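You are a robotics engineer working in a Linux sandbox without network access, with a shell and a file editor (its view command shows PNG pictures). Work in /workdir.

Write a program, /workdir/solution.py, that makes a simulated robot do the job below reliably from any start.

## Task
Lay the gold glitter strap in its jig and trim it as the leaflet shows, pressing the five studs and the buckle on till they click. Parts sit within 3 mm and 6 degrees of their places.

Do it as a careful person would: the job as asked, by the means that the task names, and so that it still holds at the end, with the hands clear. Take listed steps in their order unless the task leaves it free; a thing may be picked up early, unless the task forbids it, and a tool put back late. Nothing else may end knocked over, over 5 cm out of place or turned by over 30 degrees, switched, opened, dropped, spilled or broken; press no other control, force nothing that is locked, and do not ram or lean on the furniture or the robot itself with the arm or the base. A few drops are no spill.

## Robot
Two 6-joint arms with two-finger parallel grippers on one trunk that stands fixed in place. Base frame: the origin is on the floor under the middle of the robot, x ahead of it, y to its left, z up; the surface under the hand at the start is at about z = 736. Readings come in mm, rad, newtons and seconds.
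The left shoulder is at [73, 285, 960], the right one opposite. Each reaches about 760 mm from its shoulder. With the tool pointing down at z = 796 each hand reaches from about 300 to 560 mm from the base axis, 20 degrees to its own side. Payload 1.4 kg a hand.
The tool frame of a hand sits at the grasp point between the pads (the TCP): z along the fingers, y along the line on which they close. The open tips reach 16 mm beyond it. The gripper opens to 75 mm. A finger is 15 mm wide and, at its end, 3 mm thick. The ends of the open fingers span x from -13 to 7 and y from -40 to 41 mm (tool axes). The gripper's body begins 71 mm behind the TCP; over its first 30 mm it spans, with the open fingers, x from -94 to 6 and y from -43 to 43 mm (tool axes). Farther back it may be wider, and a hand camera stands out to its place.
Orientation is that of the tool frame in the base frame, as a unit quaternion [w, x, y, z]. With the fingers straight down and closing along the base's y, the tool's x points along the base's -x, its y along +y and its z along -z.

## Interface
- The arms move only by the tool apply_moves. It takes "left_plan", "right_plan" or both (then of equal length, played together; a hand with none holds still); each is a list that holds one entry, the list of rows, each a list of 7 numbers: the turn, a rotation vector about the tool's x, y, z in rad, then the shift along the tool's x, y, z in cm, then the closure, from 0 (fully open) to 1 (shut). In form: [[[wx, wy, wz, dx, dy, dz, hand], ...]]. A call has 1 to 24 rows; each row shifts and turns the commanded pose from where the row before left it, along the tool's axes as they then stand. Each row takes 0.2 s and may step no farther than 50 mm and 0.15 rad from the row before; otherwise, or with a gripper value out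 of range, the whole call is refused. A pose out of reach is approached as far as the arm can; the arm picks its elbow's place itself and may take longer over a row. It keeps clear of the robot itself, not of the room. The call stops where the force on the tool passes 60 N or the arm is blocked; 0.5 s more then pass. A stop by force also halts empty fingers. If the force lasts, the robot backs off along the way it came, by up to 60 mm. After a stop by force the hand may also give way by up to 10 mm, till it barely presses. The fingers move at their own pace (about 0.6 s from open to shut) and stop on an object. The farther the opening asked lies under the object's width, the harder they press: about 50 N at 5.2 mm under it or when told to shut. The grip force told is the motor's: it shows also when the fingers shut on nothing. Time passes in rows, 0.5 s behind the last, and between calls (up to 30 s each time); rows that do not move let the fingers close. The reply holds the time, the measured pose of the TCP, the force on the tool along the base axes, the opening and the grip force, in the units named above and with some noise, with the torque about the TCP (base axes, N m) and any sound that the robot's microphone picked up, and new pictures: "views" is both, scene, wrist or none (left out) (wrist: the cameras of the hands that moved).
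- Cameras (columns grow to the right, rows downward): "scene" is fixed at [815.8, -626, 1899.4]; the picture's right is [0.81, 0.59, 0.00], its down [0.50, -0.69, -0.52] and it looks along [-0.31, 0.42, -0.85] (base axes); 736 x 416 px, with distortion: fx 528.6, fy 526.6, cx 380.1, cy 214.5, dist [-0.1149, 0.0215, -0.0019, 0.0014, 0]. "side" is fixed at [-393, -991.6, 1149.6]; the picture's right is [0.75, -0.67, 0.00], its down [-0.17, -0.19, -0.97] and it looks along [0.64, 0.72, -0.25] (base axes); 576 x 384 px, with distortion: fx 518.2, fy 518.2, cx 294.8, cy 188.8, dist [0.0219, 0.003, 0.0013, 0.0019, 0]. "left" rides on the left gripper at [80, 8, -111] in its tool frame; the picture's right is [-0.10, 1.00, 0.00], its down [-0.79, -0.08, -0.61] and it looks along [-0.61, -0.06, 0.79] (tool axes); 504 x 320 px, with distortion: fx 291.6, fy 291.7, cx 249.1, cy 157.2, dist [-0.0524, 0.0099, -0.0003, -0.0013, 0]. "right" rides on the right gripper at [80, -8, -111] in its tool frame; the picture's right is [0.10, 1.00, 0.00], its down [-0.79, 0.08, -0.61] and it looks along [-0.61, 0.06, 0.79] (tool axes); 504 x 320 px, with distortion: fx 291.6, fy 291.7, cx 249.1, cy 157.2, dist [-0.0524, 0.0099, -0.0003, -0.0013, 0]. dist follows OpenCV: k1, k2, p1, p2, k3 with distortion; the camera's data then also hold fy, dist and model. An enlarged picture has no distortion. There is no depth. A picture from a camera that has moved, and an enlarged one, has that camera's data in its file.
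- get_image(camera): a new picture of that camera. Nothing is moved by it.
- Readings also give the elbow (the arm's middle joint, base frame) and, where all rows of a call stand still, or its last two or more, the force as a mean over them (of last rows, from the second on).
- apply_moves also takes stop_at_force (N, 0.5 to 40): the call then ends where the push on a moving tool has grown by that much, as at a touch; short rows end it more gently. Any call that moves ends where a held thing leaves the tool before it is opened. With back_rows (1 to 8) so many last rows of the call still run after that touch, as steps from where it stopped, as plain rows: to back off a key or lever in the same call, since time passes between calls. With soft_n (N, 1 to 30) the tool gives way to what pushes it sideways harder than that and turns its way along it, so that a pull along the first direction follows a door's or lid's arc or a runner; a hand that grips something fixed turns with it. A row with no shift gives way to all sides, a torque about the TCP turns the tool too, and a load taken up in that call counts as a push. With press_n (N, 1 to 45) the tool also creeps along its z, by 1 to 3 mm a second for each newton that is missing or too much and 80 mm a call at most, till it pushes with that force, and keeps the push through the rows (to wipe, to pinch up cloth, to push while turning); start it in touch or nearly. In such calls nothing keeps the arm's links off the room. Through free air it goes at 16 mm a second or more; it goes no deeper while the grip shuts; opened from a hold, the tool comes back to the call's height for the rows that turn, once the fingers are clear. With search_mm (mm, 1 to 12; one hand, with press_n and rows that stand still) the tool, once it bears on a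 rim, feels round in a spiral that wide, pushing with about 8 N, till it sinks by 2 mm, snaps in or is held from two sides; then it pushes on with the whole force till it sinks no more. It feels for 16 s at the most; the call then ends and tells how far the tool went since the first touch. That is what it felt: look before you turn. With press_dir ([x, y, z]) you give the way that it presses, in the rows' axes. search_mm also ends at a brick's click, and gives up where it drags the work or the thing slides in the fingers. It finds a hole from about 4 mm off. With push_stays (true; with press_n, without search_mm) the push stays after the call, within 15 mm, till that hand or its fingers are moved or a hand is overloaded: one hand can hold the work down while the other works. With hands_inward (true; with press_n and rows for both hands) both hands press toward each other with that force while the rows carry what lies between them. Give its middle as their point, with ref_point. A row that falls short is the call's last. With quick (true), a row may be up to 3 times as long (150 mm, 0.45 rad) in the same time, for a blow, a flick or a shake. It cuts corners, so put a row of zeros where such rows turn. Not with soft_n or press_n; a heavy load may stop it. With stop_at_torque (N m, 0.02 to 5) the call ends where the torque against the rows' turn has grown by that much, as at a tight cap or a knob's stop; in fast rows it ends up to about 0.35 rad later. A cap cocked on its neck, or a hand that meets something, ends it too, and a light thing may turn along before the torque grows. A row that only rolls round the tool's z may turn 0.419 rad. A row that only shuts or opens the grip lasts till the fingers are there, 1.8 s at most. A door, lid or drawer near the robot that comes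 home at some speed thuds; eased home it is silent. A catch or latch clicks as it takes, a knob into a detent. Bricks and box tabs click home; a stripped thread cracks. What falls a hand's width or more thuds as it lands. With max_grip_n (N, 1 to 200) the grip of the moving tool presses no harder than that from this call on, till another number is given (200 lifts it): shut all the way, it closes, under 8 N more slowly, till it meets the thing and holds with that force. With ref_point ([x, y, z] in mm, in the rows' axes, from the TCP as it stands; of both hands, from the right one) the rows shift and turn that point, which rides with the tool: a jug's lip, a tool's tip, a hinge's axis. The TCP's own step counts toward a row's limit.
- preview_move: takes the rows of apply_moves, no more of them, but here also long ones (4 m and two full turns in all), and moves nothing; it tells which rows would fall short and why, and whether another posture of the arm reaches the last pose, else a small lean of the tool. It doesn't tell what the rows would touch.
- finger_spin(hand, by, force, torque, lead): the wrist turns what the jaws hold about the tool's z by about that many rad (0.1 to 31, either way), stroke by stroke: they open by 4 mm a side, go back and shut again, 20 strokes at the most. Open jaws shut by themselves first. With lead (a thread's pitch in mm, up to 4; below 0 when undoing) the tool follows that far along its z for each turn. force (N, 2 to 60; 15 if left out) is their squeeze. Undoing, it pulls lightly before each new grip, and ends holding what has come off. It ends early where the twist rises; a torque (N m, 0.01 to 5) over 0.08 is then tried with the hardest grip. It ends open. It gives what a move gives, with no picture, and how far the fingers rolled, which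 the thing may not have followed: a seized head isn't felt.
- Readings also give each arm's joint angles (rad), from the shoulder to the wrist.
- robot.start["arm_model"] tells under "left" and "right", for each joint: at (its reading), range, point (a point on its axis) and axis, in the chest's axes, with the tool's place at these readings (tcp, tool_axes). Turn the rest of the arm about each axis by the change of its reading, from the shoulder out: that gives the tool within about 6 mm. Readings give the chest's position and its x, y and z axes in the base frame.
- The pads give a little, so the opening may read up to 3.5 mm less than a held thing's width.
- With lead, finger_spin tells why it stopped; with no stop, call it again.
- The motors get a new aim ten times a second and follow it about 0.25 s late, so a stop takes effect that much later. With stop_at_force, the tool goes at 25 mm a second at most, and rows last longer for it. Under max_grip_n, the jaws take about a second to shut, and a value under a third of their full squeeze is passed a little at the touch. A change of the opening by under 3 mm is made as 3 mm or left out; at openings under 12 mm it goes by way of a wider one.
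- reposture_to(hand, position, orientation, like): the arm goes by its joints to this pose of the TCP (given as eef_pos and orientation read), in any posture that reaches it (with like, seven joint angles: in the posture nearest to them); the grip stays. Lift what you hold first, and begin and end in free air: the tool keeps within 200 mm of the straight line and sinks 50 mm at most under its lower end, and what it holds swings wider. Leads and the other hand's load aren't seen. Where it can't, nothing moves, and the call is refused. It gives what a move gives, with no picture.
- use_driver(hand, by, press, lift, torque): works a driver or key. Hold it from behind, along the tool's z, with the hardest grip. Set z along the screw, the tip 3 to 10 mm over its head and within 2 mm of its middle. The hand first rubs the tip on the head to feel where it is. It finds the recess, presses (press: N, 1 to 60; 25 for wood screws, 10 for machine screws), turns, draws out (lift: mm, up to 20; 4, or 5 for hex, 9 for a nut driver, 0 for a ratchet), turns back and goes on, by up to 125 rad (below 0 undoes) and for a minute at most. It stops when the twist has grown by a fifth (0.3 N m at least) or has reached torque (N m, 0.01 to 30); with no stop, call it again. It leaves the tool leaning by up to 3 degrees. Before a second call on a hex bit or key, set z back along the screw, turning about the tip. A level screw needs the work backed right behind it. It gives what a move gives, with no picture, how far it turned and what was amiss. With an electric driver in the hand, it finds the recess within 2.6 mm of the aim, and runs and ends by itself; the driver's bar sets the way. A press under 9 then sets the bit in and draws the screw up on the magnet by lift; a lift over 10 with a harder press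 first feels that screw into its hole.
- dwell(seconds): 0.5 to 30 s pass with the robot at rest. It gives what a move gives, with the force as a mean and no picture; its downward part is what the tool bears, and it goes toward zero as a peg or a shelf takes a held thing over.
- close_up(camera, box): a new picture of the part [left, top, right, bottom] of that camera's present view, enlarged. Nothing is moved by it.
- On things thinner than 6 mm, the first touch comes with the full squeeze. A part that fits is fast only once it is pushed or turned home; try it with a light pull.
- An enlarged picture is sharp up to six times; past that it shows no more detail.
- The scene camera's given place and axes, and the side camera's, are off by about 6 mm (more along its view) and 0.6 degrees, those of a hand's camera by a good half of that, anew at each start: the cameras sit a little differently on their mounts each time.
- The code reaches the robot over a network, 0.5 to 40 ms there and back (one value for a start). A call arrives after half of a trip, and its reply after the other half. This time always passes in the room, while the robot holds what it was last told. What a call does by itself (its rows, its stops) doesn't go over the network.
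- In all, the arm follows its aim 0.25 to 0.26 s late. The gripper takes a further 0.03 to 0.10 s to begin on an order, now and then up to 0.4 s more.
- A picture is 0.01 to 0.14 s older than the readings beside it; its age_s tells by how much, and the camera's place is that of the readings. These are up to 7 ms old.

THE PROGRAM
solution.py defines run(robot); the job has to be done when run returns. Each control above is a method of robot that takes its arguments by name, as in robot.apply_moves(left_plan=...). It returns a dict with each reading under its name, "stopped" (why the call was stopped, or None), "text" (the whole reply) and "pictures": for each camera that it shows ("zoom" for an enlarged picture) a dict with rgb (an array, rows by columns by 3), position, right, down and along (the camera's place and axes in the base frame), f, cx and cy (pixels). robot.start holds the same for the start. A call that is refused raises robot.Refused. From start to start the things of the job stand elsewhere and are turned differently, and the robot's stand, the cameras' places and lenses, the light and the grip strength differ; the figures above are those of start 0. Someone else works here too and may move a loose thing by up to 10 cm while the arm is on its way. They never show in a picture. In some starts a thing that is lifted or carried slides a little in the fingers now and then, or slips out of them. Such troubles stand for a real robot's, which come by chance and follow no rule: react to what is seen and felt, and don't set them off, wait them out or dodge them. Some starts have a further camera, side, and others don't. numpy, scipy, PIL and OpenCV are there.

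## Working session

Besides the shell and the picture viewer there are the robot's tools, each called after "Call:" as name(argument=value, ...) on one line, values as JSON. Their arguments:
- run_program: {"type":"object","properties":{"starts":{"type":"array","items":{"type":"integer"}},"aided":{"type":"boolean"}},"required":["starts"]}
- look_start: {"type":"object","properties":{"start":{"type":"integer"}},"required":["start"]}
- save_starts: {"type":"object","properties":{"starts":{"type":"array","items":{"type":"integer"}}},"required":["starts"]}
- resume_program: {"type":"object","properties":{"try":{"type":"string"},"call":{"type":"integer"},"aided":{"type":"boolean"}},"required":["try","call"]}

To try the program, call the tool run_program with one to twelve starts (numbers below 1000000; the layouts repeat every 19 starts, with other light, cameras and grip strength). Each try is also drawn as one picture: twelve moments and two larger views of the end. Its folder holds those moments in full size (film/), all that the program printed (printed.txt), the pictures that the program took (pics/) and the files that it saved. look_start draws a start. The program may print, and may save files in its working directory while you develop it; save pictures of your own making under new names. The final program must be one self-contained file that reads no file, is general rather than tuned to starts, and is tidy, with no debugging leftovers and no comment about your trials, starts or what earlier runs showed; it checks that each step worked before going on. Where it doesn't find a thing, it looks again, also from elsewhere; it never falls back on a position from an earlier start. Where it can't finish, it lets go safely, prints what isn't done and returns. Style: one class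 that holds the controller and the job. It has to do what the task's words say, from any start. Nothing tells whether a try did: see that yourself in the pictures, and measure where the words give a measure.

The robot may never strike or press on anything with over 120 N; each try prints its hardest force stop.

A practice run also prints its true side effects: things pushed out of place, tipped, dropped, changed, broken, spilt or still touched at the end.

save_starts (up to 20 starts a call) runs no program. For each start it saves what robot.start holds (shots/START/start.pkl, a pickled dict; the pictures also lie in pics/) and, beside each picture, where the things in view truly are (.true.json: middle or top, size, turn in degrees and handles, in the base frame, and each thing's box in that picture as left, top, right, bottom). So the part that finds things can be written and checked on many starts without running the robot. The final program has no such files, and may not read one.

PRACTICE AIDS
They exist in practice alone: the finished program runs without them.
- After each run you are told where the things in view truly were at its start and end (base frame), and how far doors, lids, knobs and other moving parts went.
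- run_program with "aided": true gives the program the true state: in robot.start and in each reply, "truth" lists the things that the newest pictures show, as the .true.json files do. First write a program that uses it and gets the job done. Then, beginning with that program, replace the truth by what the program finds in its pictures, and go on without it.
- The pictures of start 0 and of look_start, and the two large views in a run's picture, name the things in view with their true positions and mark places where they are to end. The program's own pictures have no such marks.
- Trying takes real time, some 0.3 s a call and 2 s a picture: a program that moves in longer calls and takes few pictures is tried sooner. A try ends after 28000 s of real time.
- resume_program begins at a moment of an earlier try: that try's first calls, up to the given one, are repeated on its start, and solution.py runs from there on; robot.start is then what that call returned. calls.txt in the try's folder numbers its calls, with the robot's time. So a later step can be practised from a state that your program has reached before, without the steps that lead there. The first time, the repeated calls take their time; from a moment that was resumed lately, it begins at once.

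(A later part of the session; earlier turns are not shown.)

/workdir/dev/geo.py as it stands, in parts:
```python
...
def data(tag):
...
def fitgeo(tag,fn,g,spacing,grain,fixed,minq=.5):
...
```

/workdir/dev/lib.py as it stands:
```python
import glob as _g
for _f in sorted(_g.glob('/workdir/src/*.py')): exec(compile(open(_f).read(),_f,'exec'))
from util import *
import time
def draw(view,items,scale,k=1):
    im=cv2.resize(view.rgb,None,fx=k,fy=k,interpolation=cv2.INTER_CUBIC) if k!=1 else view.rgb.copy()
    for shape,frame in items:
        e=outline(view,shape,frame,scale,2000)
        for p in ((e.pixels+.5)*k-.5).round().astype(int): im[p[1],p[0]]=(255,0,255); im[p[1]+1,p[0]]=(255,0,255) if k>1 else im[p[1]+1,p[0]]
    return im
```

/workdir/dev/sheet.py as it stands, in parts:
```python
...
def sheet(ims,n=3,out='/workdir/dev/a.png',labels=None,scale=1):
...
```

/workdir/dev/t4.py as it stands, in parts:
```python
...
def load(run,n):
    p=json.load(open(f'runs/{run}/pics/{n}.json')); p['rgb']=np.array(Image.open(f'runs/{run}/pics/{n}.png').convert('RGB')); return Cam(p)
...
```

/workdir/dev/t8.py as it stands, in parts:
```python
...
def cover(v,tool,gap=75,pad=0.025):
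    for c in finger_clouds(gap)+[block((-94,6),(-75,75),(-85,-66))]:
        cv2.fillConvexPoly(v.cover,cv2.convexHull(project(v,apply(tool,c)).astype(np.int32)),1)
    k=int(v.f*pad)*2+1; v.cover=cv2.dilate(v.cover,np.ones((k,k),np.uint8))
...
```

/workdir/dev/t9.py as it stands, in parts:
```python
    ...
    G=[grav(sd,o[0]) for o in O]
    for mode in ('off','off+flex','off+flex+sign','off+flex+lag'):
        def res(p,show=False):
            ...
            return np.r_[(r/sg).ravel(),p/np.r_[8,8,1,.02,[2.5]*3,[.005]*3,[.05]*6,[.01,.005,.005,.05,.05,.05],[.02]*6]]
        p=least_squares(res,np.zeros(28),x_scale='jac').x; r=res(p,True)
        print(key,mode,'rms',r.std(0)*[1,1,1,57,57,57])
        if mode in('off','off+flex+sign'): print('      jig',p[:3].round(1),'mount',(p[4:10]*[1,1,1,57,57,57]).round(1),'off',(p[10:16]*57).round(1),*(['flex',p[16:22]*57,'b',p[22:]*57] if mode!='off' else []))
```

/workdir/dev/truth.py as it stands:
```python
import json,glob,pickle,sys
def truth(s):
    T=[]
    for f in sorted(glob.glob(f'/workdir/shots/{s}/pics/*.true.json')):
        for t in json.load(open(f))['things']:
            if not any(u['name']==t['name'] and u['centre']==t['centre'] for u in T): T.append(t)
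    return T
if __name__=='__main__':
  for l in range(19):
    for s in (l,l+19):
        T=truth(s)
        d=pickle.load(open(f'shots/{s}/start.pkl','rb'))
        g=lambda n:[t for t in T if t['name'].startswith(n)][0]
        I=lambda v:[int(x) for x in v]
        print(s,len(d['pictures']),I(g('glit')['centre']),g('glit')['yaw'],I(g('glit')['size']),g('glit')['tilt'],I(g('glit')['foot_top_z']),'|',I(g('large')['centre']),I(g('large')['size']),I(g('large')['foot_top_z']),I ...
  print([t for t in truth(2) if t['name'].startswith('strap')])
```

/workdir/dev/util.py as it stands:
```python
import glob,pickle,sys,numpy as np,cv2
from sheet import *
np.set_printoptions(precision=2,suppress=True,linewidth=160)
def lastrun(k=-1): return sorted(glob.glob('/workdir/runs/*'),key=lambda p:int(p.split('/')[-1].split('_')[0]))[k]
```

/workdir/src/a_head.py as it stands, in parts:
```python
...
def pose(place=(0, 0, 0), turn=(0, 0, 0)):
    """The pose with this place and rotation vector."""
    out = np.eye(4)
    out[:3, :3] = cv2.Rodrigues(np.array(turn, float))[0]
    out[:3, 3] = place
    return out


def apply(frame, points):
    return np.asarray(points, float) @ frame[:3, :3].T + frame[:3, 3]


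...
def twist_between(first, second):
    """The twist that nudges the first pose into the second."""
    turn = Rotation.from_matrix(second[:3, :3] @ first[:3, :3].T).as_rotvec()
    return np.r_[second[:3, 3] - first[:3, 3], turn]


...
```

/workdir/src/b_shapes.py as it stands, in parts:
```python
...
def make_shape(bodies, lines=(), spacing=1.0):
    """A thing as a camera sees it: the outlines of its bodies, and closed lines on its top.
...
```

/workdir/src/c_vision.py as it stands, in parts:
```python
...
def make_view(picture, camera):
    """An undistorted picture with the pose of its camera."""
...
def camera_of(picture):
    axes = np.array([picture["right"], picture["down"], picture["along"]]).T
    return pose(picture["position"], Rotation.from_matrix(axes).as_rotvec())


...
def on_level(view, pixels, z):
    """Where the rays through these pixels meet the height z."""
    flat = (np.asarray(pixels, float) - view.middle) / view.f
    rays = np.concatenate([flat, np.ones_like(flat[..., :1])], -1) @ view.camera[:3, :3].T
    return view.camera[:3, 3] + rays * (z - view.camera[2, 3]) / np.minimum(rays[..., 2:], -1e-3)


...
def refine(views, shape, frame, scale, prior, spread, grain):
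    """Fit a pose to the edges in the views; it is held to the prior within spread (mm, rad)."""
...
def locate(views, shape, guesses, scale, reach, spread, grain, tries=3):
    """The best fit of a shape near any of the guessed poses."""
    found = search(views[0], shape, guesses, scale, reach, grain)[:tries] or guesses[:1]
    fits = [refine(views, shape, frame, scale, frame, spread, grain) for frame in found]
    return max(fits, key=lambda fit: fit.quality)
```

```bash
cd /workdir; sed -i "s/for mode in ('off','off+flex','off+flex+sign','off+flex+lag')/for mode in ('off+lag','off+flex+lag')/; s/if mode in('off','off+flex+sign')/if mode=='off+flex+lag'/; s/x_scale='jac')/x_scale='jac',loss='soft_l1')/" dev/t9.py; cat >> dev/t9.py <<'E'
    if key==(12,'left'): print(np.c_[r*[1,1,1,57,57,57],[o[2] for o in O],[o[3]*[1,1,1,57,57,57] for o in O]])
E
python3 dev/t9.py; cat > dev/t10.py <<'E'
import geo
from geo import *
D0=data('jig')
for names in (('12scene','14scene'),('1scene','1side','6scene','6side')):
    geo.data=lambda tag:[d for d in D0 if d.n in names]
    g=dict(p1=-108,py=25,p2=66,p3=109,p3y=18.1,w=39.7,h=9.8,bx=112,bw=14.6,bh=21.8,b0=-128,b1=-116,kw=23.8,kh=25.7,tx=157,tw=12,th=2.2,r=4,ph=23.7,r2=2,ph2=25.8)
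    fitgeo('jig',jig,g,1,1.5,[],.35)
E
python3 dev/t10.py | sed 's/±[0-9.]*//g'
```

```text
(6, 'left') off+lag rms [0.36 0.37 0.66 0.2  0.22 0.09]
(6, 'left') off+flex+lag rms [0.3  0.37 0.56 0.17 0.21 0.09]
      jig [-0.5  0.7 -0.1] mount [ 4.3 -2.4 -5.8  0.1 -0.1  0.1] off [ 1.   0.1 -1.5  3.   1.  -1.1] flex [ 0.    0.05  0.27 -0.2   2.31  0.  ] b [-0.19  0.    0.01  0.02 -0.03 -0.03]
(6, 'right') off+lag rms [0.37 0.32 0.3  0.15 0.18 0.06]
(6, 'right') off+flex+lag rms [0.17 0.28 0.26 0.18 0.14 0.06]
      jig [-2.  -9.6 -0. ] mount [-0.6  0.7 -0.6 -0.1 -0.2 -0. ] off [ 0.7 -0.4 -0.7  1.4 -2.6  2.7] flex [0.   0.03 0.18 0.71 1.28 0.  ] b [-0.18  0.05  0.06  0.05 -0.05 -0.02]
(4, 'left') off+lag rms [0.72 0.72 0.48 0.15 0.23 0.11]
(4, 'left') off+flex+lag rms [0.6  0.59 0.45 0.14 0.23 0.09]
      jig [-2.4 -1.   0. ] mount [ 2.3 -3.6 -0.5 -0.  -0.2  0. ] off [ 0.6 -0.8  1.5  1.4  1.3  1.3] flex [ 0.    0.04 -0.18  0.47  6.24  0.  ] b [-0.09 -0.03 -0.07 -0.07  0.03 -0.17]
(4, 'right') off+lag rms [0.21 0.73 0.34 0.08 0.18 0.07]
(4, 'right') off+flex+lag rms [0.2  0.65 0.3  0.1  0.17 0.07]
      jig [-4.4 -6.7 -0. ] mount [-4.4  1.2  0.4  0.1 -0.3 -0. ] off [-0.4 -0.4  0.2  0.6  0.4 -1.8] flex [-0.    0.04  0.11  0.43  0.01 -0.  ] b [-0.14 -0.09 -0.02  0.04 -0.04 -0.04]
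(12, 'left') off+lag rms [1.47 0.89 1.74 0.43 0.22 0.28]
(12, 'left') off+flex+lag rms [0.89 0.73 1.32 0.33 0.43 0.27]
      jig [12.2 -1.5 -0.4] mount [-5.5 -4.7 -0.6 -0.1  0.4  0.1] off [ 0.8 -4.1  3.8 -5.  -0.7 -2. ] flex [ 0.    0.25 -0.24  0.31  4.71  0.  ] b [-0.15 -0.02  0.17  0.33 -0.05 -0.07]
[[-2.01 -0.64  0.55 -0.12  0.35 -0.02  0.58  0.09  0.15  0.15  0.15  0.24  0.08]
 [ 0.14 -0.36 -1.94 -0.2   0.18  0.16  0.59  0.14  0.46  0.76  0.24  0.34  0.09]
 [ 0.08  0.2  -0.04  0.27  0.73  0.33  0.51  0.12  0.17  0.23  0.25  0.34  0.13]
 [ 0.92  0.09 -0.54 -0.37  0.07 -0.09  0.51  0.09  0.12  0.16  0.16  0.23  0.09]
 [-0.46 -0.32 -0.05  0.14  0.44  0.    0.62  0.28  0.28  0.64  0.24  0.29  0.13]
 [ 0.15 -0.3  -1.2  -0.04  0.05 -0.12  0.59  0.22  0.34  0.63  0.24  0.29  0.09]
 [-0.57 -1.21 -1.24 -0.06 -0.35 -0.08  0.6   0.39  0.51  0.74  0.23  0.3   0.13]
 [-1.25 -0.    0.26 -0.05 -0.   -0.09  0.6   0.24  0.1   0.45  0.2   0.3   0.12]
 [-0.63  0.11  1.34 -0.34  0.08 -0.1   0.54  0.14  0.14  0.25  0.22  0.3   0.11]
 [-0.13  0.51  2.02 -0.2  -0.47  0.26  0.46  0.47  0.22  0.62  0.23  0.29  0.2 ]
 [ 0.72  2.04 -3.25  0.96 -0.99  0.87  0.49  0.41  0.33  0.6   0.33  0.37  0.26]
 [ 0.5  -0.38 -0.03  0.06 -0.5   0.13  0.59  0.35  0.5   0.75  0.23  0.29  0.12]
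 [ 1.47  0.14  0.03  0.12 -0.05 -0.06  0.59  0.1   0.13  0.15  0.18  0.28  0.08]]
(12, 'right') off+lag rms [0.72 1.84 1.17 0.38 0.23 0.24]
(12, 'right') off+flex+lag rms [0.83 1.61 0.73 0.4  0.26 0.24]
      jig [ 3.5 -1.7  0.3] mount [-1.7  1.   1.6 -0.4  0.  -0. ] off [ 0.1 -1.5 -0.1 -2.3  1.3 -0.7] flex [ 0.    0.13  0.07  1.1  -1.08 -0.  ] b [-0.13 -0.12 -0.05  0.04 -0.04  0.  ]
jig p1=-108.38 py=25.12 p2=66.20 p3=109.22 p3y=18.12 w=39.65 h=9.66 bx=111.98 bw=14.49 bh=21.80 b0=-128.33 b1=-116.46 kw=23.55 kh=25.41 tx=156.62 tw=11.47 th=2.44 r=3.98 ph=23.28 r2=2.00 ph2=25.80 [0.67, 0.7]
jig p1=-108.47 py=25.12 p2=66.21 p3=109.31 p3y=18.17 w=39.67 h=9.87 bx=111.98 bw=14.59 bh=21.77 b0=-128.14 b1=-116.60 kw=23.79 kh=25.71 tx=157.82 tw=12.06 th=2.12 r=3.98 ph=23.78 r2=2.02 ph2=25.88 [0.64, 0.65, 0.72, 0.64]
```

```bash
cd /workdir; cat > dev/t11.py <<'E'
from lib import *
exec(open('dev/t8.py').read().split('for s in (6,4,12)')[0])
OUT=pickle.load(open('dev/fits.pkl','rb'))
for s,h in [(12,'left'),(12,'right'),(6,'right'),(4,'left')]:
  L,M,T=pickle.load(open(f'runs/007_start{s}/log.pkl','rb')); sc=T[0]['size'][0]/230
  E=[e for e in L if e['h']==h and e['tag']=='cal']; O=OUT[s,h][0]
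  def views(e):
    V=[make_view(p,camera_of(p)) for t,p in e['pics']]
    for v in V: cover(v,V[1].camera@inv(M[h]))
    return V
  VV=[views(e) for e in E]
  if (s,h)==(12,'left'):
    for i in (11,0,2):
      for v in VV[i]: ims.append(draw(v,[(J,VV[i][1].camera@O[i][1])],sc,1.5))
  for df,dx,dy in [(0,0,0),(.02,0,0),(-.02,0,0),(0,6,0),(0,-6,0),(0,0,6),(0,0,-6)]:
    Q=[]
    for V,o in zip(VV,O):
        W=[Record(**{**vars(v),'f':v.f*(1+df),'middle':v.middle+np.array([dx,dy])*v.f/291}) for v in V]
        F=o[1].copy(); F[2,3]*=1+df; F=V[1].camera@pose(turn=(dy/291,-dx/291,0))@F
        f=refine(W,J,F,sc,F,[20]*3+[.1]*3,1.5); f=refine(W,J,f.frame,sc,F,[20]*3+[.1]*3,.7); Q.append(f.quality)
    print(s,h,df,dx,dy,np.mean(Q).round(3),end=' | ')
  print()
sheet(ims[:4],2)
E
python3 dev/t11.py
```

```text
12 left 0 0 0 0.562 | 12 left 0.02 0 0 0.553 | 12 left -0.02 0 0 0.555 | 12 left 0 6 0 0.519 | 12 left 0 -6 0 0.551 | 12 left 0 0 6 0.538 | 12 left 0 0 -6 0.563 | 
12 right 0 0 0 0.563 | 12 right 0.02 0 0 0.548 | 12 right -0.02 0 0 0.543 | 12 right 0 6 0 0.554 | 12 right 0 -6 0 0.509 | 12 right 0 0 6 0.539 | 12 right 0 0 -6 0.563 | 
6 right 0 0 0 0.582 | 6 right 0.02 0 0 0.568 | 6 right -0.02 0 0 0.558 | 6 right 0 6 0 0.575 | 6 right 0 -6 0 0.498 | 6 right 0 0 6 0.535 | 6 right 0 0 -6 0.59 | 
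4 left 0 0 0 0.633 | 4 left 0.02 0 0 0.629 | 4 left -0.02 0 0 0.604 | 4 left 0 6 0 0.599 | 4 left 0 -6 0 0.602 | 4 left 0 0 6 0.588 | 4 left 0 0 -6 0.629 | 
```

View /workdir/dev/a.png

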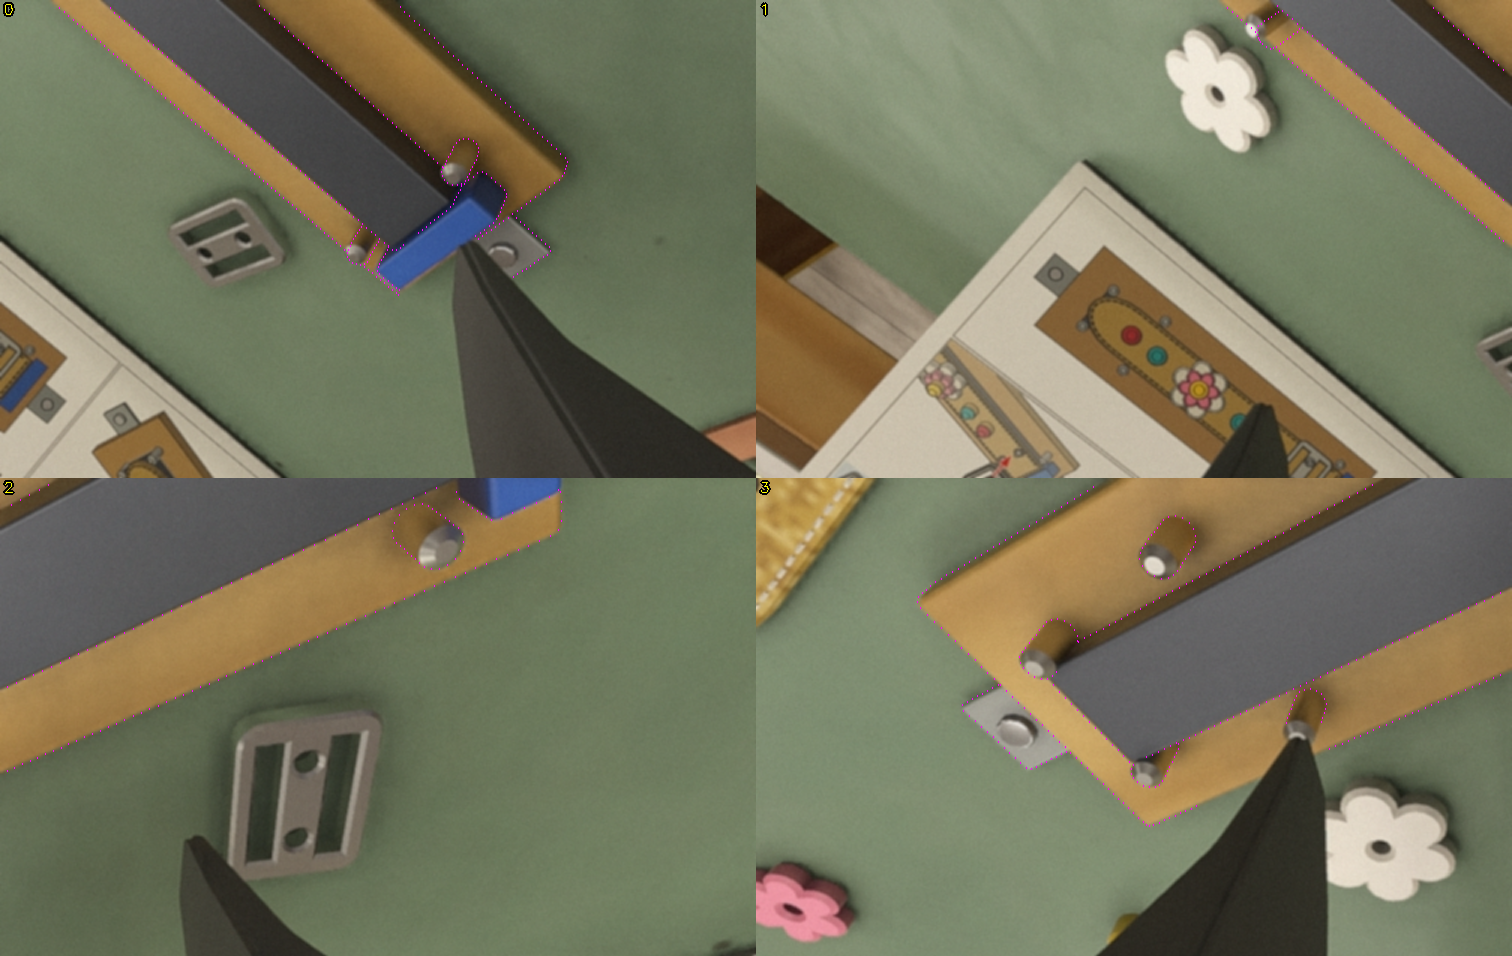

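```bash
cd /workdir; cat > dev/t12.py <<'E'
import geo
from geo import *
def finger(g):
    def half(sd):
        y=lambda t: sd*(37.5+t)
        body=[(x-b*np.sign(x),y(t),z) for x in (g.x0,) for t,z,b in ((g.i,g.z,.3),(g.i+.4*(g.t0-g.i),g.z,.3),(g.t0,g.z-g.r,.6))]+[(g.xb,y(t),g.z) for t in (g.i,g.t0)]
        body+=[(x,y(t),-5) for x in (g.x0,g.xb2) for t in (g.i,g.t1)]
        pad=[(g.xp,y(t),g.z-.3) for t in (0,g.i)]+[(g.xb,y(t),g.z-.3) for t in (0,g.i)]+[(x,y(t),-5) for x in (g.xp,g.xb2) for t in (0,g.i)]
        return [np.array(body,float),np.array(pad,float)]
    return [half(-1),half(1)],[]
g=dict(x0=7,z=16,i=.8,t0=2.8,r=.8,xb=-8,xb2=-23,t1=7,xp=6.5)
D=[]
for s in (6,4,12):
    L,M,T=pickle.load(open(f'runs/007_start{s}/log.pkl','rb'))
    for e in L:
        if e.get('pics') and e['pics'][0][0]=='tip': D.append(Record(V=[make_view(p,M[e['h']]) for t,p in e['pics']],F=np.eye(4),s=1,n=f"{s}{e['h']}"))
S=make_shape(*finger(Record(**g)),.3)
for d in D:
    G=[pose(d.V[0].camera[:3,2]*k) for k in (-6,-3,0,3,6)]
    f=locate(d.V,S,G,1,9,[5]*3+[.006]*3,.4,5); d.F=f.frame; print(d.n,f.quality,twist_between(np.eye(4),f.frame)*[1,1,1,57,57,57])
    print([apply(inv(d.F),on_level(v,[[0,0]],0)) for v in d.V[:0]],end='')
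sheet([draw(v,[(S,d.F)],1) for d in D[:3] for v in d.V],3)
E
python3 dev/t12.py
```

```text
6left 0.2715589595185141 [-4.63  1.92  5.3   0.08  0.03 -0.19]
[]6right 0.26106458826335555 [ 0.45 -0.34  0.71  0.02  0.04 -0.02]
[]4left 0.2902935540013366 [-2.53  3.18  1.69 -0.05  0.03  0.03]
[]4right 0.2615318315718655 [ 4.68 -0.46 -1.91  0.    0.05  0.12]
[]12left 0.25087248727907774 [ 3.97  3.5  -2.7   0.09  0.04 -0.16]
[]12right 0.30646449927510855 [ 1.24 -1.04 -4.41  0.05  0.05  0.01]
[]
```

View /workdir/dev/a.png

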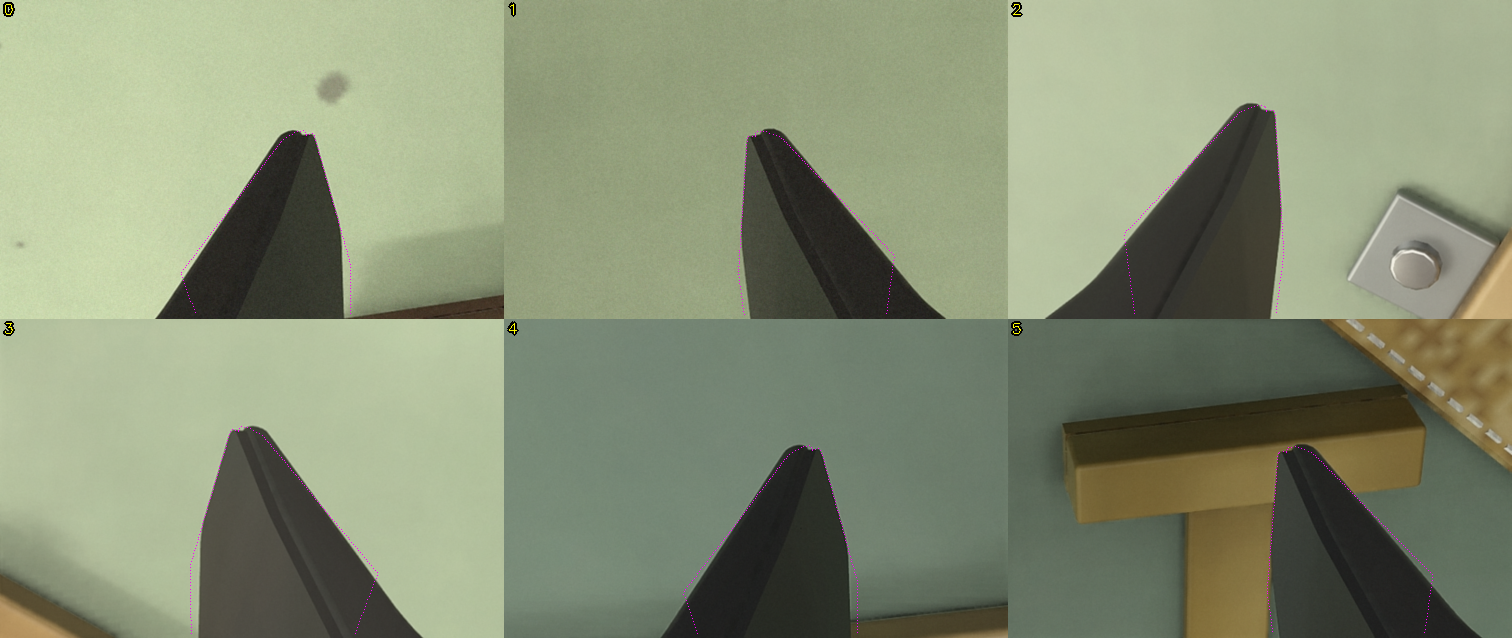

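```bash
cd /workdir && ls && wc -l src/*.py dev/*.py
```

```text
dev
pics
runs
shots
solution.py
src
start0
   76 src/a_head.py
  125 src/b_shapes.py
  145 src/c_vision.py
   39 src/d_arm.py
   35 dev/base1.py
   30 dev/base2.py
   17 dev/cam.py
   26 dev/e1.py
   30 dev/e2.py
   21 dev/e3.py
   30 dev/e4.py
   80 dev/geo.py
   28 dev/kin.py
   10 dev/lib.py
   16 dev/mosaic.py
   13 dev/sheet.py
   10 dev/t1.py
    7 dev/t10.py
   23 dev/t11.py
   22 dev/t12.py
   16 dev/t2.py
    6 dev/t3.py
   15 dev/t4.py
   16 dev/t5.py
   39 dev/t6.py
   15 dev/t7.py
   22 dev/t8.py
   27 dev/t9.py
   16 dev/truth.py
    4 dev/util.py
  959 total
```

```bash
cd /workdir && cat src/a_head.py src/b_shapes.py
```

```text
"""Lay the glitter strap in its jig and trim it as the leaflet shows.

Lengths are in mm, angles in rad, forces in N. A pose is a 4 x 4 matrix in the base frame.
"""
from itertools import product
from types import SimpleNamespace as Record

import cv2
import numpy as np
from numpy.linalg import inv, norm
from scipy import ndimage
from scipy.optimize import least_squares
from scipy.spatial import ConvexHull
from scipy.spatial.transform import Rotation

DEG = np.pi / 180
UP = np.array([0.0, 0.0, 1.0])

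# The work at its nominal size; one measured factor scales all of it.
BED = 22.0                                       # top of the jig's bed
STRAP_TOP, SHORT_TOP, TALL_TOP = 4.5, 11.5, 27.5  # top of the strap, its short posts, its tall post
POSTS = np.array([(14, 0), (-26, 0), (54, 0), (-50, 0), (78, 0), (-88, -11), (-88, 11)], float)

# The robot. Joints: swing, shoulder, elbow, wrist pitch, wrist sway, roll.
JOINT_LOW = np.array([-1.6, -1.5, 0.3, -1.5, -1.2, -2.0])
JOINT_HIGH = np.array([1.6, 2.0, 2.9, 1.48, 1.2, 2.0])
UPPER_ARM, FOREARM, FOREARM_RISE = 264.0, np.hypot(245, 60), np.arctan2(60, 245)
WRIST_DROP, WRIST_IN_TOOL = 74.0, np.array([-44.0, 0.0, -166.3])
FINGERS_DOWN = np.diag([-1.0, 1.0, -1.0])
FINGER_FRONT = 7.0
FINGER = ((16, -8, 2.6), (-5, -23, 7), (-35, -55, 17), (-58, -94, 30), (-72, -94, 30))  # z, back, thickness


# ---------------------------------------------------------------- poses

def pose(place=(0, 0, 0), turn=(0, 0, 0)):
    """The pose with this place and rotation vector."""
    out = np.eye(4)
    out[:3, :3] = cv2.Rodrigues(np.array(turn, float))[0]
    out[:3, 3] = place
    return out


def apply(frame, points):
    return np.asarray(points, float) @ frame[:3, :3].T + frame[:3, 3]


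def nudged(frame, twist):
    """The pose shifted by twist[:3] and turned about its own place by twist[3:]."""
    out = pose(frame[:3, 3] + twist[:3], twist[3:6])
    out[:3, :3] = out[:3, :3] @ frame[:3, :3]
    return out


def twist_between(first, second):
    """The twist that nudges the first pose into the second."""
    turn = Rotation.from_matrix(second[:3, :3] @ first[:3, :3].T).as_rotvec()
    return np.r_[second[:3, 3] - first[:3, 3], turn]


def raised(frame, height):
    return pose(height * UP) @ frame


def heading(frame):
    return np.arctan2(frame[1, 0], frame[0, 0])


def lean(frame):
    return np.arccos(np.clip(frame[2, 2], -1, 1))


def unit(vectors):
    return vectors / np.maximum(norm(vectors, axis=-1, keepdims=True), 1e-12)


# ---------------------------------------------------------------- shapes of the things

def circle(radius, z, at=(0, 0), count=24):
    angle = np.arange(count) * 2 * np.pi / count
    return np.c_[at[0] + radius * np.cos(angle), at[1] + radius * np.sin(angle), np.full(count, z)]


def lathe(profile, at=(0, 0), count=24):
    """Corners of a round body with this (radius, height) profile."""
    return np.vstack([circle(radius, z, at, count) for radius, z in profile])


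def block(xs, ys, zs, bevel=0.0):
    corners = np.array(list(product(xs, ys, zs)), float)
    inward = -bevel * np.sign(corners - corners.mean(0))
    return np.vstack([corners + inward * (1 - axis) for axis in np.eye(3)])


def solids_of(clouds):
    """The face planes of the convex hulls of some point clouds."""
    planes = [np.unique(ConvexHull(cloud).equations.round(5), axis=0) for cloud in clouds]
    return Record(planes=np.vstack(planes), first=np.cumsum([0] + [len(p) for p in planes[:-1]]))


def outside(solids, points):
    """About how far each point lies outside the nearest solid."""
    heights = points @ solids.planes[:, :3].T + solids.planes[:, 3]
    return np.maximum.reduceat(heights, solids.first, axis=1).min(1)


def hidden(solids, points, eye):
    """Whether a solid stands between each point and the eye."""
    heights = points @ solids.planes[:, :3].T + solids.planes[:, 3] + 0.05
    slopes = (eye - points) @ solids.planes[:, :3].T + 1e-9
    crossing = -heights / slopes
    enters = np.maximum.reduceat(np.where(slopes < 0, crossing, 0), solids.first, axis=1)
    leaves = np.minimum.reduceat(np.where(slopes > 0, crossing, 1), solids.first, axis=1)
    return (np.maximum(enters, 0) < np.minimum(leaves, 1)).any(1)


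def edge_samples(start, end, normals, drawn, spacing):
    """Rows of place, direction, the two face normals, 'always shows' and length, along an edge."""
    length = norm(end - start)
    count = max(1, round(length / spacing))
    return [np.r_[start + (end - start) * (i + 0.5) / count, (end - start) / length, *normals,
                  drawn, length / count] for i in range(count)]


def make_shape(bodies, lines=(), spacing=1.0):
    """A thing as a camera sees it: the outlines of its bodies, and closed lines on its top.

    Each body is a list of convex point clouds that are fused.
    """
    rows = []
    for body in bodies:
        for index, cloud in enumerate(body):
            hull = ConvexHull(cloud)
            normals, found = hull.equations[:, :3], []
            for face, neighbours in enumerate(hull.neighbors):
                for corner, other in enumerate(neighbours):
                    if face < other and normals[face] @ normals[other] < 0.9999:
                        ends = cloud[np.delete(hull.simplices[face], corner)]
                        found += edge_samples(*ends, normals[[face, other]], 0, spacing)
            found = np.array(found)
            if len(body) > 1:
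                found = found[outside(solids_of(body[:index] + body[index + 1:]), found[:, :3]) > 0.02]
            rows += list(found)
    for line in lines:
        for ends in zip(line, np.roll(line, 1, axis=0)):
            rows += edge_samples(*ends, (UP, UP), 1, spacing)
    rows = np.array(rows)
    clouds = [cloud for body in bodies for cloud in body]
    return Record(points=rows[:, :3], along=rows[:, 3:6], faces=rows[:, 6:12].reshape(-1, 2, 3),
                  drawn=rows[:, 12] > 0, length=rows[:, 13], solids=solids_of(clouds),
                  corners=np.vstack(clouds))


def jig_shape():
    """The jig: origin under its middle, x from the blue stop toward the strap's round end."""
    pins = [(x, side * y) for x, y in ((-108, 25), (66, 25), (109, 18.1)) for side in (-1, 1)]
    clouds = [block((-135, 135), (-40, 40), (0, 10), 1.1), block((-116, 111.7), (-14.6, 14.6), (10, BED)),
              block((-128, -116), (-24, 24), (10, 26), 1.0)]
    clouds += [block((side * 135, side * 156.5), (-11.8, 11.8), (0, 2.3)) for side in (-1, 1)]
    clouds += [lathe([(4, 10), (4, 24), (2, 26)], at, 16) for at in pins]
    return make_shape([[cloud] for cloud in clouds], spacing=2)


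def strap_shape():
    """The strap with its posts and their dark washers: origin under its middle."""
    angle = np.linspace(-90, 90, 11) * DEG
    rim = np.r_[np.c_[85 + 30 * np.cos(angle), 20 * np.sin(angle)], [(-115, 20), (-115, -20)]]
    clouds = [np.array([(x * (1 - inset / 115), y * (1 - inset / 20), z)
                        for x, y in rim for z, inset in ((0, 0), (3.3, 0), (STRAP_TOP, 0.9))])]
    clouds += [lathe([(2.5, STRAP_TOP), (2.5, top - 1), (1.5, top)], at, 12)
               for at, top in zip(POSTS, [TALL_TOP] + [SHORT_TOP] * 6)]
    washers = [circle(5.1, STRAP_TOP + 0.1, at) for at in POSTS]
    return make_shape([[cloud] for cloud in clouds], washers, 1.5)


def ring_shape(radius):
    petal = 0.355 * radius
    profile = [(petal, 0), (petal, 6.5), (petal - 1.5, 8)]
    petals = [lathe(profile, at[:2], 20) for at in circle(0.65 * radius, 0, count=6)]
    return make_shape([petals + [lathe([(0.6 * radius, 0), (0.6 * radius, 8)])]],
                      [circle(4.7, 8)])


def stud_shape(head):
    return make_shape([[lathe([(7.5, 0), (7.5, 8)], count=36)], [lathe(head)]], spacing=0.7)


def buckle_shape():
    rim = [lathe([(6, 0), (6, 6.8), (4.8, 8)], at, 16) for at in product((-11, 11), (-17, 17))]
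    slot = np.array([(5.1, -18, 8), (12.4, -18, 8), (12.4, 18, 8), (5.1, 18, 8)])
    holes = [circle(3.9, 8, (0, y)) for y in (-11, 11)]
    return make_shape([[np.vstack(rim)]], holes + [slot, slot * (-1, 1, 1)])


def finger_clouds(gap, levels=FINGER):
    """The two fingers at this opening, as convex slices in the tool frame."""
    return [np.array([(x, side * (gap / 2 + y), z) for z, back, thick in pair
                      for x in (back, FINGER_FRONT) for y in (0, thick)])
            for side in (-1, 1) for pair in zip(levels, levels[1:])]
```

```bash
cd /workdir && cat src/c_vision.py src/d_arm.py
```

```text
# ---------------------------------------------------------------- fitting shapes to pictures

def make_view(picture, camera):
    """An undistorted picture with the pose of its camera."""
    tones = np.log(picture["rgb"].astype(np.float32) + 30)
    grey = tones.mean(2, keepdims=True)
    return Record(rgb=picture["rgb"], camera=camera, f=picture["f"],
                  middle=np.array([picture["cx"], picture["cy"]]),
                  size=np.array(picture["rgb"].shape[1::-1]),
                  tones=grey + 3 * (tones - grey), cover=np.zeros(tones.shape[:2], np.uint8))


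def camera_of(picture):
    axes = np.array([picture["right"], picture["down"], picture["along"]]).T
    return pose(picture["position"], Rotation.from_matrix(axes).as_rotvec())


def project(view, points):
    seen = apply(inv(view.camera), points)
    return view.middle + view.f * seen[..., :2] / np.maximum(seen[..., 2:], 1)


def on_level(view, pixels, z):
    """Where the rays through these pixels meet the height z."""
    flat = (np.asarray(pixels, float) - view.middle) / view.f
    rays = np.concatenate([flat, np.ones_like(flat[..., :1])], -1) @ view.camera[:3, :3].T
    return view.camera[:3, 3] + rays * (z - view.camera[2, 3]) / np.minimum(rays[..., 2:], -1e-3)


def sample(image, pixels):
    pixels = np.clip(pixels, -9, 9999).astype(np.float32)
    return cv2.remap(image, pixels[..., 0], pixels[..., 1], cv2.INTER_LINEAR, None, cv2.BORDER_REPLICATE)


def in_sight(view, pixels, border=3):
    """Whether pixels lie in the picture and aren't covered by the fingers or what they hold."""
    nearest = np.clip(pixels, border, view.size - 1 - border)
    index = nearest.round().astype(int)
    return (nearest == pixels).all(-1) & (view.cover[index[..., 1], index[..., 0]] == 0)


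def outline(view, shape, frame, scale, most=500):
    """The edge points of a shape that show in a view, with their pixels and normals."""
    eye = apply(inv(frame), view.camera[:3, 3]) / scale
    facing = np.einsum("nkj,nj->nk", shape.faces, eye - shape.points) > 0
    index = np.flatnonzero((facing[:, 0] != facing[:, 1]) | (shape.drawn & facing[:, 0]))
    whole = shape.length[index].sum()
    index = index[in_sight(view, project(view, apply(frame, scale * shape.points[index])))]
    share = shape.length[index].sum() / whole
    index = index[::len(index) // most + 1]
    if len(index):
        index = index[~hidden(shape.solids, shape.points[index], eye)]
    points = scale * shape.points[index]
    pixels = project(view, apply(frame, points))
    along = unit(project(view, apply(frame, points + 0.01 * shape.along[index])) - pixels)
    weight = np.sqrt(shape.length[index])
    sector = (np.angle(along @ (1, 1j)) * 12 / np.pi).round().astype(int) % 12
    crowd = ndimage.convolve1d(np.bincount(sector, weight, 12), (0.5, 1, 0.5), mode="wrap")
    weight = weight / (0.3 + crowd[sector] / (crowd.mean() + 1e-9))  # long edges mustn't outvote the rest
    return Record(points=points, pixels=pixels, along=along, across=along[:, ::-1] * (1, -1),
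                  weight=weight, share=share)


def edge_field(view, shrink):
    """The direction of the edge at each pixel of the shrunk picture, as a doubled angle."""
    tones = cv2.GaussianBlur(view.tones, (0, 0), max(1.0, 0.7 * shrink))
    grid = np.dstack(np.meshgrid(*[np.arange(0, side, shrink) for side in view.size]))
    down, right = np.gradient(sample(tones, grid), axis=(0, 1))
    slope = right + 1j * down
    field = (slope ** 2).sum(2) / ((np.abs(slope) ** 2).sum(2) + 0.05 ** 2)
    return (field * in_sight(view, grid, 0)).astype(np.complex64)


def search(view, shape, guesses, scale, reach, grain):
    """Slide each guessed pose across the view, by up to reach; the poses, best first."""
    distance = norm(guesses[0][:3, 3] - view.camera[:3, 3])
    per_mm = view.f / max(apply(inv(view.camera), guesses[0][:3, 3])[2], 0.6 * distance)
    shrink = max(1.0, grain * per_mm)
    span = int(np.ceil(reach * per_mm / shrink))
    windows = np.lib.stride_tricks.sliding_window_view(
        np.pad(edge_field(view, shrink), span + 1), (2 * span + 1,) * 2)
    found = []
    for guess in guesses:
        edge = outline(view, shape, guess, scale, 250)
        if len(edge.points) < 15:
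            continue
        cells = (edge.pixels / shrink).round().astype(int) + 1
        wanted = np.conj(edge.across @ (1, 1j)) ** 2 * edge.weight / edge.weight.sum()
        scores = np.tensordot(wanted.astype(np.complex64), windows[cells[:, 1], cells[:, 0]], 1).real
        shift = (np.array(np.unravel_index(scores.argmax(), scores.shape))[::-1] - span) * shrink
        depth = np.median(apply(inv(view.camera) @ guess, edge.points)[:, 2])
        found.append((scores.max(), pose(view.camera[:3, :2] @ shift * depth / view.f) @ guess))
    return [frame for _, frame in sorted(found, key=lambda entry: -entry[0])]


def nearest_edges(view, edge, span):
    """For each outline point, the offset of the likeliest edge across it, and how clear that is."""
    steps = np.arange(-span - 2, span + 3)
    lines = edge.pixels[:, None] + steps[:, None] * edge.across[:, None]
    strips = [sample(view.tones, lines + k * edge.along[:, None]) for k in range(-3, 4)]
    slope = norm(ndimage.gaussian_filter1d(np.mean(strips, 0), 1.0, axis=1, order=1), axis=2)
    askew = norm(ndimage.gaussian_filter1d(sum(strips[4:]) - sum(strips[:3]), 1.0, axis=1), axis=2) / 12
    before, here, after = slope[:, 1:-3], slope[:, 2:-2], slope[:, 3:-1]
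    clear = here ** 2 / (here ** 2 + (3 * askew[:, 2:-2]) ** 2 + 0.03 ** 2) * (here >= before) * (here > after)
    best = (clear * np.sqrt(here) * np.exp(-(steps[2:-2] / span) ** 2)).argmax(1)
    before, here, after, clear = (a[np.arange(len(best)), best] for a in (before, here, after, clear))
    return best - span + np.clip(0.5 * (after - before) / (2 * here - before - after + 1e-9), -1, 1), clear


def refine(views, shape, frame, scale, prior, spread, grain):
    """Fit a pose to the edges in the views; it is held to the prior within spread (mm, rad)."""
    fit = Record(frame=frame, quality=0.0, share=0.0, error=np.full(6, np.inf))
    stiffness = np.diag(1 / np.square(spread))
    for width in grain * np.array([3, 3, 2, 2, 1.4, 1, 1, 0.7, 0.7]):
        normal, pull = stiffness.copy(), stiffness @ twist_between(frame, prior)
        met = total = share = 0
        for view in views:
            edge = outline(view, shape, frame, scale)
            if len(edge.points) < 15:
                continue
            points = apply(frame, edge.points)
            depth = apply(inv(view.camera), points)[:, 2]
            span = max(2, round(width * view.f / np.median(depth)))
            offset, clear = nearest_edges(view, edge, span)
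            sideways = ((edge.pixels - view.middle) * edge.across).sum(1)
            shift = np.c_[view.f * edge.across, -sideways] / depth[:, None] @ view.camera[:3, :3].T
            rows = np.c_[shift, np.cross(points - frame[:3, 3], shift)]
            weight = edge.weight * clear / (1 + (offset / (0.45 * span)) ** 2) ** 2
            normal += 0.3 * rows.T @ (rows * weight[:, None])
            pull += 0.3 * rows.T @ (weight * offset)
            met, total, share = met + weight.sum(), total + edge.weight.sum(), share + edge.share
        if not total:
            break
        frame = nudged(frame, np.linalg.solve(normal, pull))
        fit = Record(frame=frame, quality=met / total, share=share, error=np.sqrt(np.diag(inv(normal))))
    return fit


def locate(views, shape, guesses, scale, reach, spread, grain, tries=3):
    """The best fit of a shape near any of the guessed poses."""
    found = search(views[0], shape, guesses, scale, reach, grain)[:tries] or guesses[:1]
    fits = [refine(views, shape, frame, scale, frame, spread, grain) for frame in found]
    return max(fits, key=lambda fit: fit.quality)


# ---------------------------------------------------------------- the arms

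def arm_chain(side, joints):
    """Shoulder, elbow and wrist pitch joint, and the tool's pose, at these joint angles."""
    swing, shoulder, elbow, pitch, sway, roll = joints
    frame, places = pose((60, side * 300, 960), swing * UP) @ pose((20, 0, 0), (0, shoulder, 0)), []
    for step in (pose((0, 0, UPPER_ARM), (0, elbow - FOREARM_RISE, 0)),
                 pose((0, 0, FOREARM), (0, pitch + FOREARM_RISE - np.pi, 0)),
                 pose((0, 0, -WRIST_DROP), (sway, 0, 0)) @ pose(turn=roll * UP)):
        places.append(frame[:3, 3])
        frame = frame @ step
    frame[:3, :3] = frame[:3, :3] @ FINGERS_DOWN
    return np.array(places), frame @ pose(-WRIST_IN_TOOL)


def tool_at(side, joints):
    return arm_chain(side, joints)[1]


def joints_at(side, tools):
    """The joint angles for one tool pose or many; out of reach, the elbow is straight."""
    wrist = tools[..., :3, :3] @ WRIST_IN_TOOL + tools[..., :3, 3] - (60, side * 300, 960)
    swing = np.arctan2(wrist[..., 1], wrist[..., 0])
    turn = Rotation.from_rotvec(-swing[..., None] * UP) * Rotation.from_matrix(tools[..., :3, :3] @ FINGERS_DOWN)
    dip, sway, roll = turn.as_euler("YXZ").T
    out = np.hypot(wrist[..., 0], wrist[..., 1]) - 20 + WRIST_DROP * np.sin(dip)
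    up = wrist[..., 2] + WRIST_DROP * np.cos(dip)
    bend = np.arccos(np.clip((out ** 2 + up ** 2 - UPPER_ARM ** 2 - FOREARM ** 2) / (2 * UPPER_ARM * FOREARM), -1, 1))
    shoulder = np.arctan2(out, up) - np.arctan2(FOREARM * np.sin(bend), UPPER_ARM + FOREARM * np.cos(bend))
    elbow = bend + FOREARM_RISE
    return np.stack([swing, shoulder, elbow, dip + np.pi - shoulder - elbow, sway, roll], -1)


def jacobian(side, joints):
    """The tool's twist for a unit turn of each joint, as columns."""
    here = tool_at(side, joints)
    return np.array([twist_between(here, tool_at(side, joints + step)) for step in 1e-4 * np.eye(6)]).T * 1e4
```

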